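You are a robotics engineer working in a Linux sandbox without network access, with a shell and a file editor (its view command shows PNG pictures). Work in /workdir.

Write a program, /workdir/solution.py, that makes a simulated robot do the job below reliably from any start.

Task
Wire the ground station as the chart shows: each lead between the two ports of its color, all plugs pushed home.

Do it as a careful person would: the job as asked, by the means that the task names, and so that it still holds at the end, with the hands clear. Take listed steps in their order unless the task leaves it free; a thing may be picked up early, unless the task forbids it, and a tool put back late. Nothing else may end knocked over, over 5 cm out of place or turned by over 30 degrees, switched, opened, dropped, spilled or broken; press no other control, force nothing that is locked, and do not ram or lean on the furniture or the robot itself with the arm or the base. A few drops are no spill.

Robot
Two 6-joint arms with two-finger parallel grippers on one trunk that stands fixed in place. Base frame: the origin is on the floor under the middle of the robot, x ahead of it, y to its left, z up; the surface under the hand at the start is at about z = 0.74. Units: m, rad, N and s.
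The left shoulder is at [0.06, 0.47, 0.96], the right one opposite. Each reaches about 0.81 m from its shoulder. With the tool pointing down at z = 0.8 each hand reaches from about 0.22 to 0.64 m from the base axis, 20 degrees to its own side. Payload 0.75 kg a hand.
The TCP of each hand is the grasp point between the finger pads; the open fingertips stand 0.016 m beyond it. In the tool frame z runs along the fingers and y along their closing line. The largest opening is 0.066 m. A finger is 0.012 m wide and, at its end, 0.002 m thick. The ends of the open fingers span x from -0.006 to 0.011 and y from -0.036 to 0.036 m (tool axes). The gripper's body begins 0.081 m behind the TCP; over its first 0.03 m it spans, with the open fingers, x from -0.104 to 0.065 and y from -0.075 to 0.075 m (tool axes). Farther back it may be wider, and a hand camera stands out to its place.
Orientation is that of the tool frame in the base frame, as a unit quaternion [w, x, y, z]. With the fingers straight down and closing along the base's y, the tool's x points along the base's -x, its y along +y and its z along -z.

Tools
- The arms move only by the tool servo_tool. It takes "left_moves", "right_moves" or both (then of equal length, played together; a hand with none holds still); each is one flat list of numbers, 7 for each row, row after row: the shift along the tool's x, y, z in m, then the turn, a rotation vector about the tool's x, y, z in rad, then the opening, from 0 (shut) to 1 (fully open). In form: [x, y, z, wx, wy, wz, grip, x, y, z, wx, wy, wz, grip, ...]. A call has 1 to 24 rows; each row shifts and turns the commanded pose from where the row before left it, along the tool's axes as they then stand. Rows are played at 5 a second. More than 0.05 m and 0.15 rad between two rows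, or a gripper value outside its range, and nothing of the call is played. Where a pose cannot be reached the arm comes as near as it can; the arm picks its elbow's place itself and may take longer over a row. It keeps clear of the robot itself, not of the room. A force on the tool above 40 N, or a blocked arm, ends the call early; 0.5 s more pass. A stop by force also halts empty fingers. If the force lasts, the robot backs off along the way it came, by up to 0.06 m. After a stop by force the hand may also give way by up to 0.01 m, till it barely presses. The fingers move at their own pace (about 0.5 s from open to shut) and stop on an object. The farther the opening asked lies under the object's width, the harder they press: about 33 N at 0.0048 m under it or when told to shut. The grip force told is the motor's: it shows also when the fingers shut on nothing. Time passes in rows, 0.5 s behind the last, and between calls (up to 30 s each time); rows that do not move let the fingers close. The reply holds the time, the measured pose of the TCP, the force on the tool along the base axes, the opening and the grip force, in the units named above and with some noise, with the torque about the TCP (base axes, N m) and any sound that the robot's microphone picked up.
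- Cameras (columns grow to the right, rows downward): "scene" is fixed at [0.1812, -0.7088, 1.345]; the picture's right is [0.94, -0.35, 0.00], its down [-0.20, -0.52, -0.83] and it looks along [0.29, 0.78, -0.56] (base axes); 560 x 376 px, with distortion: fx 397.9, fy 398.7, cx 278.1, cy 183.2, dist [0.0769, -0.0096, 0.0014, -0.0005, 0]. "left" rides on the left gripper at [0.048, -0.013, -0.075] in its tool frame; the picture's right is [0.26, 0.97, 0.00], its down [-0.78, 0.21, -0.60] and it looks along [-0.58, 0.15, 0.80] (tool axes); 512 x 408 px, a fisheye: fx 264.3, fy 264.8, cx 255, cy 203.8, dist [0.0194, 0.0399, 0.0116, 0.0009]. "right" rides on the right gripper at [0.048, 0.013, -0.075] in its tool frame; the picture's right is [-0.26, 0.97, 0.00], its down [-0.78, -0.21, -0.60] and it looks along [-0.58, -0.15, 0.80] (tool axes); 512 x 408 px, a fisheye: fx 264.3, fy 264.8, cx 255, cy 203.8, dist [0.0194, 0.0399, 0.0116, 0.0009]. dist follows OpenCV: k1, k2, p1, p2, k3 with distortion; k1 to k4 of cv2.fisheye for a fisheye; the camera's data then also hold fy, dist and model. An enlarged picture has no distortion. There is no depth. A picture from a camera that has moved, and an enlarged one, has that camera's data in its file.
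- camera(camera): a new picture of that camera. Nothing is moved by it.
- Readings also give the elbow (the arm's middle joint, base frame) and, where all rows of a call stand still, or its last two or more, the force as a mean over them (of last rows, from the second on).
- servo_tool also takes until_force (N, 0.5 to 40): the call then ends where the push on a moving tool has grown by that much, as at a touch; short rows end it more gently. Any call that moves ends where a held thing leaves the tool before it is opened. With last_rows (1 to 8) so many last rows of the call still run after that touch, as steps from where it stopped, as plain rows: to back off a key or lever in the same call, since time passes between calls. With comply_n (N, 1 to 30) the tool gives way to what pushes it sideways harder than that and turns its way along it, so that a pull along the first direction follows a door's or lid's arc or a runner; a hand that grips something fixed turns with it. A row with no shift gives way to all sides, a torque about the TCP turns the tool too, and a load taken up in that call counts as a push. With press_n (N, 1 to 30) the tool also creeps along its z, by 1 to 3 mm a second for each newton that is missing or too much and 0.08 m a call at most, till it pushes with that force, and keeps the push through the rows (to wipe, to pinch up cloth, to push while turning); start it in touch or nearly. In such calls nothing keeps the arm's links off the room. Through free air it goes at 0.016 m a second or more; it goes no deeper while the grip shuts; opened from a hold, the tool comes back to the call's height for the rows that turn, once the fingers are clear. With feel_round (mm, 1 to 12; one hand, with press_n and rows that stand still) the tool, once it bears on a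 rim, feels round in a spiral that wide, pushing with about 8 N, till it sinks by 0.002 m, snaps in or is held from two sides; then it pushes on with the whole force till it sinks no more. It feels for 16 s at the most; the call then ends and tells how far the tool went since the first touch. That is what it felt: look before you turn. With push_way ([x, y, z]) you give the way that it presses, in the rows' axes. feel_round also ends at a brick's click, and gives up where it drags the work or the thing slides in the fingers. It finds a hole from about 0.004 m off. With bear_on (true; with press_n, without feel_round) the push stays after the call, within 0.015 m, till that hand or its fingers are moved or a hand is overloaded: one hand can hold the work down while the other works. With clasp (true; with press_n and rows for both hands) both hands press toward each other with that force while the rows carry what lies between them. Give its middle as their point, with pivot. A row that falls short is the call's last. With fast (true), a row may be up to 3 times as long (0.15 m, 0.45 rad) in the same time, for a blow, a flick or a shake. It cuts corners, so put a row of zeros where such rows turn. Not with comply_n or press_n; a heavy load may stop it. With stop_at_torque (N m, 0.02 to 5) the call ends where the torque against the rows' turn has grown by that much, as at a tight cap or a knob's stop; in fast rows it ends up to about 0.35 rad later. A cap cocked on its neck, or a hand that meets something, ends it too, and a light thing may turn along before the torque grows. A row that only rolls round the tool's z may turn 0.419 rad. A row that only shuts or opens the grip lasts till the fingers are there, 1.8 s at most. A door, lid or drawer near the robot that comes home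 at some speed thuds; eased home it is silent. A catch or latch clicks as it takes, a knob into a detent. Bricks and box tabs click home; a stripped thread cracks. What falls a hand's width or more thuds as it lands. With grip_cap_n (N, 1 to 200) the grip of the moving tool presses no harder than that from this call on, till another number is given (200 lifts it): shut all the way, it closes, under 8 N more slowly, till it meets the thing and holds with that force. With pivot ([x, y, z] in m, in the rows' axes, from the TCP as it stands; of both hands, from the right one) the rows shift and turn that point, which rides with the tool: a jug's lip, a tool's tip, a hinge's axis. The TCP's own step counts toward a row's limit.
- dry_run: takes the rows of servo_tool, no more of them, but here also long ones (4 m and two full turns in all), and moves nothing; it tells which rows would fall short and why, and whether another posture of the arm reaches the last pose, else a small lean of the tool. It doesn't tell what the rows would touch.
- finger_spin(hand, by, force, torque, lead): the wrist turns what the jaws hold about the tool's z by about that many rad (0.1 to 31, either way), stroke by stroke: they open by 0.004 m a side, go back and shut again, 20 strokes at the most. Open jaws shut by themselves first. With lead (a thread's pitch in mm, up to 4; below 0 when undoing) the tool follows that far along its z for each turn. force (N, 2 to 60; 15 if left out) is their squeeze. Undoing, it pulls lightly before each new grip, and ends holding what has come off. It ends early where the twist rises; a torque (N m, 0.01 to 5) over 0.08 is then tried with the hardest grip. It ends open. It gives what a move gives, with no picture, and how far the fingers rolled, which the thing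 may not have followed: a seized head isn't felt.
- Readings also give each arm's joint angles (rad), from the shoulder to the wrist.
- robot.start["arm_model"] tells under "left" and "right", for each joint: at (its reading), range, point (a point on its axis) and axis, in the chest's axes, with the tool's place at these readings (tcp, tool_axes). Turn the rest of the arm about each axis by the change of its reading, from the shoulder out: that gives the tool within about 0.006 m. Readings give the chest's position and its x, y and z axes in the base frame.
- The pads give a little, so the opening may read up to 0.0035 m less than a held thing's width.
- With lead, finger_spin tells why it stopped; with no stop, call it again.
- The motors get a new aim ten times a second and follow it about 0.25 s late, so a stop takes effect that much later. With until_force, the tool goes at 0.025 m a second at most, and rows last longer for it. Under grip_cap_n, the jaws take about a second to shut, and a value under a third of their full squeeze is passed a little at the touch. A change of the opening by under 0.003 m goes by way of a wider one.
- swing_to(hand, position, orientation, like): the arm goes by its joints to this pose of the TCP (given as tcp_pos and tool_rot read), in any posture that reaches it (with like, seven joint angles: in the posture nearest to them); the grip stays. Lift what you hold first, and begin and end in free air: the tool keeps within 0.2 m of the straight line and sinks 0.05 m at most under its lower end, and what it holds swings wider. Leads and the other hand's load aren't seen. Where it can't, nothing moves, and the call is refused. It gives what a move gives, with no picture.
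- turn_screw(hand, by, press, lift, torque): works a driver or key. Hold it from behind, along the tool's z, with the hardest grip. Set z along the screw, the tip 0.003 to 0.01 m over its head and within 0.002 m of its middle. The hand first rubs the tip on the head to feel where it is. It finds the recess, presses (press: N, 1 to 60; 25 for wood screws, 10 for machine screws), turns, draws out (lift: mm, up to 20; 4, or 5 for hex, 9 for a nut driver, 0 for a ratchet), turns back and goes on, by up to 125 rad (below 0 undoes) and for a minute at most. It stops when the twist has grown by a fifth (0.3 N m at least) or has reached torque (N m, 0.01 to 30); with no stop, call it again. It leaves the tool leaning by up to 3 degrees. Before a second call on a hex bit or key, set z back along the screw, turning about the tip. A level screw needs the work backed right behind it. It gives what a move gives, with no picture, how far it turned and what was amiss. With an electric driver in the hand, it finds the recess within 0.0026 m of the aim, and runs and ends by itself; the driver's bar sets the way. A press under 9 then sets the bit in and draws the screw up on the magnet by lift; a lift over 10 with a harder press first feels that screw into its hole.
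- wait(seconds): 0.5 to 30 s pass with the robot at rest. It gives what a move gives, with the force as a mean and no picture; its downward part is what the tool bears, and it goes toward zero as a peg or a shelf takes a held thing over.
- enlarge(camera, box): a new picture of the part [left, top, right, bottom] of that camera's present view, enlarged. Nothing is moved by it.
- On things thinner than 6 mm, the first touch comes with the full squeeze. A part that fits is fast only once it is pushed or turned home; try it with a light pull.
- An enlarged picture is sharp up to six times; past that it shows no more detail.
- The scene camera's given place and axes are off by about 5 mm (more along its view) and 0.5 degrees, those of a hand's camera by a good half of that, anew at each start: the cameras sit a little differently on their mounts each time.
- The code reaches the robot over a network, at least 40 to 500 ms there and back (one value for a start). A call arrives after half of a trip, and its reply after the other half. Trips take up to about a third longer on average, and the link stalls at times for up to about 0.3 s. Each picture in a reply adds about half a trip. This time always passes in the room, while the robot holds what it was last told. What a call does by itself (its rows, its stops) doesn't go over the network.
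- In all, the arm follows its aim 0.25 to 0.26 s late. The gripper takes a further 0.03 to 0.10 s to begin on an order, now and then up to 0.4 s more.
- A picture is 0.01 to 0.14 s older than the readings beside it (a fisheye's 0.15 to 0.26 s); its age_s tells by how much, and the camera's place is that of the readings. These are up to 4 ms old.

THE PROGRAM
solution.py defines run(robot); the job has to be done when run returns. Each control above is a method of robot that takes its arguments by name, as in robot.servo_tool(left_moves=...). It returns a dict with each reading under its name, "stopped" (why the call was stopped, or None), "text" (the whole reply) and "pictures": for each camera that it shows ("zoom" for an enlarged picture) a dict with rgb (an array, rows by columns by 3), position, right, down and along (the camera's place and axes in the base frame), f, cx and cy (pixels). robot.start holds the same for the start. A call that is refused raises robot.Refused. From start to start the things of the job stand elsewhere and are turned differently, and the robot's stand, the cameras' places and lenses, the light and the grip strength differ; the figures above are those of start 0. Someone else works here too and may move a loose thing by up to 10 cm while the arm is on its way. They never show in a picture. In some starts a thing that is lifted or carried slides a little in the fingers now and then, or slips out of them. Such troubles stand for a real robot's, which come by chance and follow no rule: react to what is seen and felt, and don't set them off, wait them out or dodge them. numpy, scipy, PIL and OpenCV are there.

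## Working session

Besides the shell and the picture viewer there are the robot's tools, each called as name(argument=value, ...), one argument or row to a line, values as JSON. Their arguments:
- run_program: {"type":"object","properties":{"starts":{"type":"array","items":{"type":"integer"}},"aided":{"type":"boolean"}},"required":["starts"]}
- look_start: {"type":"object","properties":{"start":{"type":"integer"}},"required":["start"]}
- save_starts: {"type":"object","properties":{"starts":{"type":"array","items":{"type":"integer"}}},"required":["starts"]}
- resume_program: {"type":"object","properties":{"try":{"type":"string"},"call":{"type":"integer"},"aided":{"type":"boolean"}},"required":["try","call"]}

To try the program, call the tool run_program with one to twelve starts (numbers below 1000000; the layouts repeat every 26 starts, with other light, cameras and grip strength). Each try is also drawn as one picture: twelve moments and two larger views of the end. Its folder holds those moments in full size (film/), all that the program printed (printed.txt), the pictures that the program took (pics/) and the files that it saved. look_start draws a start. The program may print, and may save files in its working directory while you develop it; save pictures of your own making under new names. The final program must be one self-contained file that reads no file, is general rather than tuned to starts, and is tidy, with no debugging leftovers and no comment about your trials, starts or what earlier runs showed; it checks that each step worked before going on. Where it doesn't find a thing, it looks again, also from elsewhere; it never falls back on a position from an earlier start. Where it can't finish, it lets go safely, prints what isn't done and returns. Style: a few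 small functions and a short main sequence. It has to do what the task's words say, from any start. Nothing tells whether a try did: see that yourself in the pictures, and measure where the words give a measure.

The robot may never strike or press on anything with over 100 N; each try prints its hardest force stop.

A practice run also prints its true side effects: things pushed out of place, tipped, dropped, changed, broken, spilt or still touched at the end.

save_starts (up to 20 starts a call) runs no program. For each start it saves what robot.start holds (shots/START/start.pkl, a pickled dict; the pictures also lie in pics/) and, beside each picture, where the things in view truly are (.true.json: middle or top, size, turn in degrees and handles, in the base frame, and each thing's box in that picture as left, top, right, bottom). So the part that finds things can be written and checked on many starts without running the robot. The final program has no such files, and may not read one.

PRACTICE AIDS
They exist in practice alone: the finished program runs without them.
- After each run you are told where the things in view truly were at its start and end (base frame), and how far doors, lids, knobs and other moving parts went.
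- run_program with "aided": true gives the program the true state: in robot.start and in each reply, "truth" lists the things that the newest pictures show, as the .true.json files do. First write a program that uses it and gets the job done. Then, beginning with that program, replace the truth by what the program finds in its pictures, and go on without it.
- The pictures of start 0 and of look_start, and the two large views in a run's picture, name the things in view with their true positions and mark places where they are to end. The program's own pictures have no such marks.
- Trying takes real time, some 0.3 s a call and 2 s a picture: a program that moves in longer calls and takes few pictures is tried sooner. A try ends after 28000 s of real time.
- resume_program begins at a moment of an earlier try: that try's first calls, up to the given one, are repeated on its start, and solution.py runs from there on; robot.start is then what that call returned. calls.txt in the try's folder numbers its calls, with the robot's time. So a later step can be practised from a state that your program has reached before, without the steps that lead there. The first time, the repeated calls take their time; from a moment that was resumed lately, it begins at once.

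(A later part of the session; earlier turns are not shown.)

```bash
cd /workdir; ls; ls runs 2>/dev/null | tail -30; wc -l src/*; cat dev/q.sh
```

```text
dev
grid.py
mk.sh
mont.py
mont2.py
pics
runs
shots
solution.py
src
src_016
src_017
start0
v
016_start0
016_start13
017_start10
017_start13
017_start18
017_start5
018_start8
019_start8
020_start10
020_start18
021_start1
021_start12
021_start14
021_start18
021_start20
021_start21
021_start4
021_start7
022_start28
022_start29
022_start32
022_start35
022_start37
022_start41
022_start42
022_start43
022_start45
022_start48
022_start49
022_start50
   87 src/a_head.py
   32 src/b_view.py
   90 src/c_face.py
  156 src/d_leads.py
  146 src/e_arm.py
  451 src/f_work.py
   56 src/z_hook.py
 1018 total
#!/bin/bash
# very compact: tugs, troubles and missed pushes
for r in "$@"; do f=runs/$r/notes.txt; [ -f $f ] || f=runs/$r/printed.txt
echo "== $r"
awk '/ push /{last=$0; if(index($0,"snap")) {last=""; skip=1} else if(skip){last=""}; next} {if(last!="")print "MISS" last; last=""; skip=0}
/ handle /{printf "%s%s %s %s%s%s %s %s\n", "", $1, substr($3,8), $4 " " $5, "] ", substr($7,6), substr($8,5), ($10=="crowded=True"?"crowded":"")}
/ tug /{print "      " $0} /fit failed|resync/{print "      " $0} /^[a-zA-Z]/{print "   !! " $0}' $f | cut -c1-130; done
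```

```bash
cd /workdir; cat src/a_head.py src/b_view.py src/c_face.py
```

```text
"""Wires the ground station: finds the boxes by their lettering, then plugs in the leads, one plug at a time."""
from dataclasses import dataclass, field
from itertools import islice, product

import cv2
import numpy as np
from scipy.optimize import least_squares
from scipy.spatial.transform import Rotation

# The chart: for each box, its ports from left to right with the colour of their lead.
CHART = {
    "RECEIVER": (("DC", "red"), ("AV", "yellow")),
    "POWER": (("A", "red"), ("B", "blue")),
    "RECORDER": (("IN", "yellow"), ("OUT", "green")),
    "MONITOR": (("DC", "blue"), ("AV", "green")),
}

# Sizes of the things, in m.
DESK = 0.74
LOW_BOX, TALL_BOX = 0.1, 0.17
PORT_HEIGHT, PORT_SPACING, LABEL_RISE, NAME_DROP = 0.04, 0.06, 0.0207, 0.0263
WORD_SIZE = {
    "DC": (0.0248, 0.0127), "AV": (0.0233, 0.0127), "A": (0.0122, 0.0127), "B": (0.0114, 0.0127),
    "IN": (0.0165, 0.0127), "OUT": (0.031, 0.011), "RECEIVER": (0.076, 0.0108), "POWER": (0.056, 0.0108),
    "RECORDER": (0.081, 0.0103), "MONITOR": (0.0715, 0.0108),
}
BODY_RADIUS, BODY_LENGTH, BEVEL, BOOT_RADIUS, CABLE_LENGTH = 0.0065, 0.026, 0.0004, 0.00375, 0.45
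PIN_LENGTH = {"red": 0.01, "blue": 0.01, "yellow": 0.014, "green": 0.014}
HOLE_RADIUS = {"red": 0.00325, "blue": 0.00325, "yellow": 0.00225, "green": 0.00225}

# The leads' colours (hue and its spread in degrees, least saturation), once the desk is balanced to WOOD.
TINT = {"red": (358, 16, 0.5), "yellow": (54, 15, 0.58), "green": (128, 42, 0.3), "blue": (222, 28, 0.35)}
WOOD = np.array([1.2, 1.0, 0.73])
# The mix of the logarithms of red, green and blue that sets each colour off from the desk and the boxes.
CHROMA = {"red": (1, -1.7, 0.7), "yellow": (-0.4, 1.2, -0.8), "green": (-0.7, 1, -0.3), "blue": (-0.4, -0.4, 0.8)}

# The hand holds a plug with its fingers pitched forward. In tool axes: where the plug points, what is up for it,
# where its body's middle lies, and the hand's outermost corners.
PITCH = 30.0
FORWARD = np.array([-np.cos(np.radians(PITCH)), 0, np.sin(np.radians(PITCH))])
UP = np.array([-FORWARD[2], 0, FORWARD[0]])
HELD = 0.007 * FORWARD - 0.0115 * UP
CORNERS = np.array([(x, side * y, z) for side in (1, -1) for x, y, z in (
    (-0.006, 0.015, 0.016), (0, 0.05, -0.04), (-0.025, 0.075, -0.081), (0.025, 0.075, -0.081),
    (-0.104, 0.03, -0.1), (0.065, 0.03, -0.07))])
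# How far ahead of the base each corner has to stay for the robot's own body; the highest may come nearest.
LEAST_AHEAD = np.where(CORNERS[:, 0] < -0.1, 0.153, 0.182)
FINGERTIP = np.array([0.0085, 0.033, 0.016])
WIDE, NARROW = 0.066, 0.026
CARRY_HEIGHT = DESK + 0.08
JOINT_STIFFNESS = np.array([150, 250, 400, 26, 40, 10])  # N m per rad

# When a look finds nothing, the next is taken from this much farther forward, outward and up.
LOOK_SHIFTS = np.array([(0, 0, 0), (0.02, -0.06, 0), (-0.03, 0.07, 0.02)])
MOST_ROUNDS = 36

X, Y, Z = np.eye(3)


class Trouble(Exception):
    """A step did not work."""


def turn(vector):
    return Rotation.from_rotvec(vector).as_matrix()


def turn_between(start, end):
    return Rotation.from_matrix(end @ start.T).as_rotvec()


def unit(vector):
    return vector / np.linalg.norm(vector)


def distance(a, b):
    return np.linalg.norm(a - b, axis=-1)


def attitude(heading, roll, pitch=PITCH):
    """The tool's axes for a heading from +x, a roll about that heading and a forward pitch, in degrees."""
    return Rotation.from_euler("ZXY", [heading, roll, -pitch], degrees=True).as_matrix() @ np.diag([-1.0, 1, -1])


def angles_of(rot):
    return Rotation.from_matrix(rot @ np.diag([-1.0, 1, -1])).as_euler("ZXY", degrees=True) * (1, 1, -1)


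# ---------------------------------------------------------------- pictures

class View:
    """A picture from a hand camera, with the camera's place as the arm reads it."""

    def __init__(self, picture, balance=1.0, shift=0.0):
        self.rgb = np.float32(picture["rgb"] * balance / 255)
        self.place = np.array(picture["position"], float) + shift
        self.axes = np.array([picture[name] for name in ("right", "down", "along")], float)
        self.focal = np.array([picture["f"], picture.get("fy", picture["f"])])
        self.centre = np.array([picture["cx"], picture["cy"]])
        self.fisheye = picture["dist"] if picture.get("model") == "fisheye" else None

    def pixels(self, points):
        """Where points of the base frame show in the picture."""
        local = (points - self.place) @ self.axes.T
        across, depth = local[..., :2], local[..., 2:]
        if self.fisheye is None:
            return across / np.maximum(depth, 1e-4) * self.focal + self.centre
        radius = np.linalg.norm(across, axis=-1, keepdims=True) + 1e-12
        angle = np.arctan2(radius, depth)
        bent = angle * np.polyval([*self.fisheye[::-1], 1], angle ** 2)
        return across / radius * bent * self.focal + self.centre

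    def flatten(self, middle, right, down, half_size, step):
        """The picture laid on a plane, and the point that each of its cells stands for."""
        columns, rows = (np.arange(-round(half / step), round(half / step) + 1) * step for half in half_size)
        points = middle + columns[None, :, None] * right + rows[:, None, None] * down
        where = self.pixels(points).astype(np.float32)
        return cv2.remap(self.rgb, where, None, cv2.INTER_LINEAR, borderMode=cv2.BORDER_REPLICATE), points


# ---------------------------------------------------------------- the boxes

def face_marks(box):
    """The marks on a box's front as (word or hole radius, offset to the right, offset down)."""
    marks = [(box, 0.0, NAME_DROP)]
    for (label, colour), right in zip(CHART[box], (-PORT_SPACING / 2, PORT_SPACING / 2)):
        marks += [(label, right, -LABEL_RISE), (HOLE_RADIUS[colour], right, 0.0)]
    return marks


def mark_pattern(box, mark, step):
    """How bright a mark is against the face around it, on a grid of the given step."""
    fine = 0.0001
    if isinstance(mark, str):
        ink = cv2.putText(np.zeros((200, 1000), np.uint8), mark, (30, 150), cv2.FONT_HERSHEY_SIMPLEX, 5, 1, 22)
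        left, top, width, height = cv2.boundingRect(ink)
        size = np.rint(np.divide(WORD_SIZE[mark], fine)).astype(int)
        pattern = cv2.resize(ink[top:top + height, left:left + width].astype(np.float32), size)
        pattern *= 1 if box == "MONITOR" else -1
    else:
        cells = np.arange(-round(mark / fine) - 6, round(mark / fine) + 7) * fine
        radius = np.hypot(*np.meshgrid(cells, cells))
        rim, hole = (radius > mark) & (radius < mark + 0.0006), radius <= mark
        pattern = np.float32(rim if box == "MONITOR" else 0.3 * rim - hole)
    pattern = cv2.GaussianBlur(np.pad(pattern, 20), (0, 0), 0.4 * step / fine)
    size = np.array(pattern.shape[::-1])
    cells = 2 * (size * fine / step // 2).astype(int) + 1
    shift = (cells - 1) / 2 - (size - 1) / 2 * fine / step
    return cv2.warpAffine(pattern, np.c_[np.eye(2) * fine / step, shift], cells)


def face_pattern(box, step):
    pattern = np.zeros((2 * round(0.036 / step) + 1, 2 * round(0.049 / step) + 1), np.float32)
    for mark, right, down in face_marks(box):
        part = mark_pattern(box, mark, step)
        shift = (np.subtract(pattern.shape, part.shape) / 2)[::-1] + np.divide((right, down), step)
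        pattern += cv2.warpAffine(part, np.c_[np.eye(2), shift], pattern.shape[::-1])
    return pattern


def relief(brightness, fine, coarse):
    """The details of a picture between two sizes, in cells."""
    return cv2.GaussianBlur(brightness, (0, 0), fine) - cv2.GaussianBlur(brightness, (0, 0), coarse)


def best_match(brightness, points, pattern):
    """The score and the middle point of the place that looks most like the pattern."""
    scores = cv2.matchTemplate(brightness, pattern, cv2.TM_CCOEFF_NORMED)
    _, score, _, (column, row) = cv2.minMaxLoc(scores)
    return score, points[row + len(pattern) // 2, column + pattern.shape[1] // 2]


def spot_faces(view, nearest=0.14):
    """For each box, the score and the rough middle of the best match of its front in the view."""
    step, found = 0.001, {box: (0.0, None) for box in CHART}
    patterns = {box: relief(face_pattern(box, step), 1, 4) for box in CHART}
    for ahead in np.geomspace(nearest, 2.7 * nearest, 26):
        for lean in (-0.07, 0, 0.07):
            middle = np.array([view.place[0] + ahead, view.place[1], DESK + PORT_HEIGHT])
            flat, points = view.flatten(middle, turn(lean * X) @ -Y, turn(lean * X) @ -Z, (0.14, 0.07), step)
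            details = relief(flat.max(2), 1, 4)
            for box, pattern in patterns.items():
                found[box] = max(found[box], best_match(details, points, pattern), key=lambda match: match[0])
    return found


def find_mark(view, box, mark, expected, skew, reach):
    """The score and the place of one mark, sought on the face within reach of where it is expected."""
    step = 0.0002
    pattern = mark_pattern(box, mark, step)
    flat, points = view.flatten(expected, skew @ -Y, skew @ -Z, np.array(pattern.shape[::-1]) * step / 2 + reach, step)
    return best_match(cv2.GaussianBlur(flat.max(2), (0, 0), 1), points, pattern)


def fit_face(view, box, middle):
    """A score, and the middle and the skew of a box's front as this view has them. A finger may hide one mark."""
    marks = face_marks(box)
    offsets = np.array([(0, -right, -down) for _, right, down in marks])
    pose = np.r_[middle, 0, 0, 0]

    def places(pose):
        return pose[:3] + offsets @ turn(pose[3:]).T

    for reach in (0.007, 0.004, 0.002):
        scores, seen = zip(*(find_mark(view, box, mark, place, turn(pose[3:]), reach)
                             for (mark, _, _), place in zip(marks, places(pose))))
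        seen = view.pixels(np.array(seen))
        pose = least_squares(lambda p: np.r_[(view.pixels(places(p)) - seen).ravel(), 5 * p[3:]], pose, loss="soft_l1").x
    return sorted(scores)[1], pose[:3], turn(pose[3:])
```

```bash
cd /workdir; cat src/d_leads.py src/e_arm.py
```

```text
# ---------------------------------------------------------------- the leads

@dataclass
class Spot:
    """A place to take hold of a lead: a plug's body, with the way that it points, or a bit of cable."""
    colour: str
    centre: np.ndarray
    axis: np.ndarray
    seen_in: object = None


def colour_mask(rgb, colour):
    hue, saturation, value = cv2.split(cv2.cvtColor(rgb, cv2.COLOR_RGB2HSV))
    middle, spread, least = TINT[colour]
    return np.uint8((np.abs((hue - middle + 180) % 360 - 180) < spread) & (saturation > least) & (value > 0.12))


def white_balance(view):
    """The gains that give the desk, which fills the near side of the view, the colour WOOD."""
    near = view.rgb[:len(view.rgb) // 3].reshape(-1, 3)
    wood = near[(near[:, 0] > 0.3) & (near[:, 0] < 0.98) & (near[:, 0] > 1.2 * near[:, 2])]
    return WOOD / np.median(wood / wood[:, 1:2], axis=0) if len(wood) > 500 else 1.0


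def disc(diameter):
    return cv2.getStructuringElement(cv2.MORPH_ELLIPSE, (diameter, diameter))


def long_axis(points):
    return np.linalg.svd(points - points.mean(0), full_matrices=False)[2][0]


class DeskMap:
    """What a view shows of the leads that lie on a patch of the desk."""
    STEP = 0.001

    def __init__(self, view, middle, half_size):
        self.view = view
        rgb, self.points = view.flatten(np.r_[middle[:2], DESK + BODY_RADIUS], X, Y, half_size, self.STEP)
        where = view.pixels(self.points)
        inside = ((where > 0) & (where < np.array(view.rgb.shape[1::-1]) - 1)).all(2)
        inside[[0, -1]] = inside[:, [0, -1]] = False
        self.masks = {colour: colour_mask(rgb, colour) & inside for colour in TINT}
        self.others = {colour: sum(self.masks.values()) - mask for colour, mask in self.masks.items()}
        self.brightness = rgb.max(2)

    def around(self, layer, spot, along, across):
        """The cells of a layer within a rectangle that is given in a spot's own axes."""
        u, v = np.meshgrid(np.arange(*along, self.STEP), np.arange(*across, self.STEP))
        places = spot.centre + u[..., None] * spot.axis + v[..., None] * np.cross(Z, spot.axis)
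        cells = np.float32((places - self.points[0, 0])[..., :2] / self.STEP)
        return cv2.remap(np.float32(layer), cells, None, cv2.INTER_LINEAR, borderMode=cv2.BORDER_REPLICATE)

    def crowded(self, spot, half_length=0.014, half_width=0.018):
        """Whether another lead lies where the fingers would come down."""
        return self.around(self.others[spot.colour], spot, (-half_length, half_length), (-half_width, half_width)).sum() > 30

    def rear_score(self, spot):
        """How clearly a dark boot, with the cable behind it, follows on the rear of a body."""
        body = np.median(self.around(self.brightness, spot, (-0.008, 0.008), (-0.004, 0.004)))
        boot = np.percentile(self.around(self.brightness, spot, (-0.026, -0.014), (-0.005, 0.005)), 15)
        cable = self.around(self.masks[spot.colour], spot, (-0.045, -0.028), (-0.016, 0.016)).max(0).mean()
        return (1 - boot / body) * min(1, 0.25 + 2 * cable)

    def is_plug(self, spot):
        """Whether a spot has a boot and a thinner cable behind it, and no cable running on ahead."""
        cable, body, ahead = (np.median(self.around(self.masks[spot.colour], spot, along, (-0.012, 0.012)).sum(0))
                              for along in ((-0.044, -0.028), (-0.008, 0.008), (0.02, 0.04)))
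        return self.rear_score(spot) > 0.42 and body > 1.3 * cable and ahead < 2

    def plugs(self, colour):
        """The plugs of one colour, also where another cable runs across them."""
        mask = self.masks[colour]
        crossed = cv2.morphologyEx(mask, cv2.MORPH_CLOSE, disc(11)) & cv2.dilate(self.others[colour], disc(5))
        bodies = cv2.morphologyEx(cv2.morphologyEx(mask | crossed, cv2.MORPH_CLOSE, disc(3)), cv2.MORPH_OPEN, disc(9))
        count, labels = cv2.connectedComponents(bodies)
        blobs = [self.points[labels == label] for label in range(1, count)]
        plugs = [max((Spot(colour, blob.mean(0), way * long_axis(blob), self) for way in (1, -1)), key=self.rear_score)
                 for blob in blobs if 170 < len(blob) < 900]
        return [plug for plug in plugs if self.is_plug(plug)]

    def cable(self, colour, near):
        """Bits of a lead's cable, those nearest to a point first."""
        mask = self.masks[colour]
        thick = cv2.dilate(cv2.morphologyEx(mask, cv2.MORPH_OPEN, disc(9)), disc(25))
        points = self.points[mask > thick]
        for point in points[np.argsort(distance(points, near))][::20]:
            bit = points[distance(points, point) < 0.012]
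            if len(bit) > 40 and distance(bit.mean(0), point) < 0.004:
                yield Spot(colour, bit.mean(0), long_axis(bit), self)


def body_edges(plug, eye):
    """Points on the edges of a plug's colour as seen from the eye, and at each the way out of that colour."""
    side = unit(np.cross(plug.axis, eye - plug.centre))
    angles, half = np.linspace(0, np.pi, 15)[:, None], plug.axis * (BODY_LENGTH / 2 - BEVEL)
    arc = np.cos(angles) * side + np.sin(angles) * np.cross(side, plug.axis)
    flank, sides = np.linspace(-0.8, 0.8, 6)[:, None] * half, np.tile(side, (6, 1))
    ways = np.r_[arc, -arc, sides, -sides]
    body = np.r_[np.tile(half, (15, 1)), np.tile(-half, (15, 1)), flank, flank] + 0.99 * BODY_RADIUS * ways
    boot = BOOT_RADIUS * arc[1:-1] - plug.axis * BODY_LENGTH / 2
    return plug.centre + np.r_[body, boot], np.r_[ways, -arc[1:-1]]


def fit_edges(view, guess):
    """Moves a guessed plug onto the edges in the picture. Returns the share of its outline that fits, and the plug."""
    millimetre = view.focal[0] * 0.001 / distance(guess.centre, view.place)
    tint = np.log(view.rgb + 0.04) @ np.float32(CHROMA[guess.colour])
    side = unit(np.cross(Z, guess.axis))

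    def changed(change):
        twist = turn(change[3] * side + change[4] * np.cross(guess.axis, side))
        return Spot(guess.colour, guess.centre + change[:3], twist @ guess.axis)

    def contrast(points, ways, width):
        smooth = cv2.GaussianBlur(tint, (0, 0), 600 * width * millimetre)
        inner, outer = (cv2.remap(smooth, np.float32(view.pixels(points + sign * width * ways)), None, cv2.INTER_LINEAR)
                        for sign in (-1, 1))
        return inner - outer

    points, ways = body_edges(guess, view.place)
    steps = np.arange(-0.014, 0.0141, 0.001)
    shifts = np.array([a * view.axes[0] + b * view.axes[1] for a in steps for b in steps])
    scores = np.clip(contrast(points + shifts[:, None], ways, 0.001), -0.2, 0.5).sum(1)
    change = np.r_[shifts[scores.argmax()], 0, 0]
    for reach in (0.003, 0.002, 0.0012, 0.0006):
        points, ways = body_edges(changed(change), view.place)
        tried = points + np.linspace(-reach, reach, 41)[:, None, None] * ways
        strength = contrast(tried, ways, max(reach / 6, 0.0002))
        edges, weights = view.pixels(tried[strength.argmax(0), range(len(points))]), np.clip(strength.max(0) / 0.25, 0, 1)
        outward = view.pixels(points + 0.001 * ways) - view.pixels(points)
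        outward /= np.linalg.norm(outward, axis=1, keepdims=True) * millimetre

        def gaps(change):
            return ((view.pixels(body_edges(changed(change), view.place)[0]) - edges) * outward).sum(1)

        change += least_squares(lambda step: np.r_[weights * gaps(change + step), (change + step) * (30, 30, 30, 1, 1)],
                                np.zeros(5), loss="cauchy", f_scale=250 * reach, x_scale=(0.01, 0.01, 0.01, 0.5, 0.5)).x
    QUALITY[:] = [np.mean((weights > 0.5) & (np.abs(gaps(change)) < 0.35)), edges, weights]
    return np.mean((weights > 0.5) & (np.abs(gaps(change)) < 0.35)), changed(change)


def fit_body(view, guess):
    """The plug that fits the picture best near a guess; None if there is none."""
    best = 0.5, None
    for nearer, slope in ((0, 0), (0.15, 0), (0.1, 0.25), (-0.12, 0), (0, -0.2)):
        start = Spot(guess.colour, guess.centre + nearer * (view.place - guess.centre), unit(guess.axis + slope * Z))
        best = max(best, fit_edges(view, start), key=lambda fit: fit[0])
        if best[0] > 0.7:
            break
    QUALITY[0] = best[0]
    return best[1]


QUALITY = []

# ---------------------------------------------------------------- the arms

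def find_fingertip(view, pos, rot, side, near):
    """The score and the apparent place of an open finger's rear corner. The finger near the camera looks steeper."""
    inner, outer = (0.32, 0.35) if near else (0.65, 0.235)
    outward, back = np.meshgrid(*[np.arange(-70, 71) * 0.0002] * 2)
    finger = (outward > np.maximum(0, inner * (-back - 0.01))) & (back < -outer * outward)
    flat, points = view.flatten(pos + rot @ (FINGERTIP * (1, side, 1)), side * rot[:, 1], rot[:, 0], (0.025, 0.025), 0.0002)
    return best_match(relief(np.log(flat.max(2) + 0.05), 2, 8), points, relief(np.float32(~finger), 3, 8))


class Arm:
    """One arm. Its joints stick, so it keeps track of its command and of how far each joint trails it."""

    def __init__(self, robot, side):
        self.robot, self.side, self.sign = robot, side, 1 if side == "left" else -1
        self.model = robot.start["arm_model"][side]
        self.shoulder = np.add(robot.start["chest position"], self.model["point"][1])
        self.read(robot.start)
        self.aim, self.opening = (self.pos, self.rot), WIDE
        self.trail = np.outer((-1, 1), (0.005, 0.011, 0.006, 0.006, 0.006, 0.005))
        self.lens = View(robot.start["pictures"][side])
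        self.mount = self.rot.T @ (self.lens.place - self.pos), self.lens.axes @ self.rot
        self.balance, self.mount_error = white_balance(self.lens), np.zeros(3)

    def read(self, reply):
        self.pos = np.array(reply[self.side + "_tcp_pos"])
        self.rot = Rotation.from_quat(np.roll(reply[self.side + "_tool_rot"], -1)).as_matrix()
        self.joints = np.array(reply[self.side + "_joint angles"])
        self.width = reply[self.side + "_width"]
        self.heard = reply["text"]

    def reaches(self, pos, rot):
        """Whether the pose lies clear of the body, and well within the arm's length and the wrist's range."""
        wrist = pos - 0.2 * rot[:, 2] - self.shoulder
        length = np.linalg.norm(wrist)
        if not 0.2 < length < 0.58 or any(pos[0] + CORNERS @ rot[0] < LEAST_AHEAD):
            return False
        dip = np.arccos(length / 0.606) - np.arcsin(wrist[2] / length)
        forearm = Rotation.from_euler("ZY", [np.arctan2(wrist[1], wrist[0]), dip + np.pi / 2]).as_matrix()
        swivel, bend, spin = np.abs(Rotation.from_matrix(forearm.T @ rot).as_euler("ZYZ"))
        return swivel < 1.8 and 0.27 < bend < 2.1 and spin < 2.95

    def jacobian(self):
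        rot, shift, joints = np.eye(3), np.zeros(3), []
        for angle, at, axis, point in zip(self.joints, *(self.model[name] for name in ("at", "axis", "point"))):
            if any(axis):
                axis, point = rot @ axis, rot @ point + shift
                joints.append((axis, point))
                step = turn(axis * (angle - at))
                rot, shift = step @ rot, step @ (shift - point) + point
        tcp = rot @ self.model["tcp"] + shift
        return np.array([[*np.cross(axis, tcp - point), *axis] for axis, point in joints]).T

    def joint_gap(self, pos, rot):
        """How far each joint has to go to bring the tool to a nearby pose."""
        return np.linalg.lstsq(self.jacobian(), np.r_[pos - self.pos, turn_between(self.rot, rot)], rcond=0.01)[0]

    def call(self, tool, **arguments):
        try:
            return getattr(self.robot, tool)(**arguments)
        except self.robot.Refused as refusal:
            raise Trouble(f"the robot refused {tool}: {refusal}")

    def play(self, poses):
        for first in range(0, len(poses), 24):
            part, rows = poses[first:first + 24], []
            for (last_pos, last_rot), (pos, rot) in zip([self.aim] + part, part):
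                rows += [*last_rot.T @ (pos - last_pos), *last_rot.T @ turn_between(last_rot, rot), self.opening / WIDE]
            reply = self.call("servo_tool", **{self.side + "_moves": [float(number) for number in rows]})
            self.read(reply)
            self.aim = part[-1]
            if reply["stopped"] or "out of reach" in reply["text"]:
                self.aim = self.pos, self.rot
                raise Trouble(f"the {self.side} arm did not get through: {reply['stopped'] or 'out of reach'}")

    def path(self, pos, rot, step):
        """Poses along a straight line. In a wide turn the fingers point farther down, which keeps the wrist bent."""
        start, first, last = self.aim[0], angles_of(self.aim[1]), angles_of(rot)
        dip = np.array([0, 0, min(first[2], last[2], abs(last[0] - first[0]) / 5)])
        count = int(max(distance(pos, start) / step, (np.abs(last - first) + 2 * dip).sum() / 7)) + 1
        return [(start + (pos - start) * part, attitude(*first + (last - first) * part - dip * np.sin(np.pi * part)))
                for part in np.arange(1, count + 1) / count]

    def move(self, pos, rot=None, step=0.035):
        self.play(self.path(np.array(pos), self.aim[1] if rot is None else rot, step))

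    def grip(self, opening):
        self.opening = opening
        self.play([self.aim])

    def nudge(self, pos, rot, learn=True, push=0.0):
        """Goes to a nearby pose, commanding each joint as far beyond it as it will trail and yield to a forward push."""
        gap, joints, jacobian = self.joint_gap(pos, rot), np.arange(6), self.jacobian()
        way, moving = np.int8(gap > 0), np.abs(gap) > (0.0004, 0.0004, 0.0005, 0.002, 0.0015, 0.004)
        trail = np.where(moving, self.trail[way, joints], self.trail.mean(0))
        beyond = jacobian @ (trail + push * jacobian[0] / JOINT_STIFFNESS)
        self.move(pos + beyond[:3], turn(beyond[3:]) @ rot, step=0.008)
        if learn:
            surprise = (self.joint_gap(*self.aim) - trail) * moving
            self.trail += 0.4 * surprise
            self.trail[way, joints] += 0.4 * surprise

    def settle(self, pos, rot, within):
        for _ in range(5):
            self.nudge(pos, rot)
            if distance(self.pos, pos) < within:
                break
            if np.linalg.norm(turn_between(self.rot, rot)) < 0.015:
                rot = self.rot

    def look(self, point=None, half_width=None):
        """A picture with the hand at rest: the whole view, or a part around a point, enlarged."""
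        self.play([self.aim])
        if point is None:
            picture = self.call("camera", camera=self.side)["pictures"][self.side]
        else:
            self.lens.place, self.lens.axes = self.pos + self.rot @ (self.mount[0] + self.mount_error), self.mount[1] @ self.rot.T
            middle = np.clip(self.lens.pixels(point), half_width, np.array(self.lens.rgb.shape[1::-1]) - half_width)
            box = [int(edge) for edge in (*middle - half_width, *middle + half_width)]
            picture = self.call("enlarge", camera=self.side, box=box)["pictures"]["zoom"]
        return View(picture, self.balance, self.rot @ self.mount_error)

    def calibrate(self):
        """Finds how far the camera sits off its mount, from where the open fingertips show in its picture."""
        for x, y in ((0.29, 0.2), (0.27, 0.1), (0.33, 0.28)):
            self.move((x, y * self.sign, DESK + 0.2), attitude(0, 0, 0))
            view = self.look()
            scores, tips = zip(*(find_fingertip(view, self.pos, self.rot, side, side != self.sign) for side in (1, -1)))
            NOTE('tips', scores=np.array(scores) * 100)
            if min(scores) > 0.55:
                towards = self.rot.T @ (np.mean(tips, axis=0) - view.place) * WIDE / distance(*tips)
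                self.mount_error = FINGERTIP * (1, 0, 1) - towards - self.rot.T @ (view.place - self.pos)
                NOTE('mount', error=self.mount_error * 1000)
                return

    def park(self):
        self.move(self.aim[0] + 0.02 * Z + max(0, DESK + 0.1 - self.aim[0][2]) * Z)
        self.move(np.array([np.clip(self.aim[0][0], 0.29, 0.36), self.aim[0][1], DESK + 0.18]))
        self.opening = WIDE
        self.move(np.array([0.29, 0.3 * self.sign, DESK + 0.23]), attitude(0, 0, 0))
        if distance(self.pos, self.aim[0]) > 0.025:
            NOTE('resync', off=(self.pos - self.aim[0]) * 1000)
            self.aim = self.pos, self.rot
```

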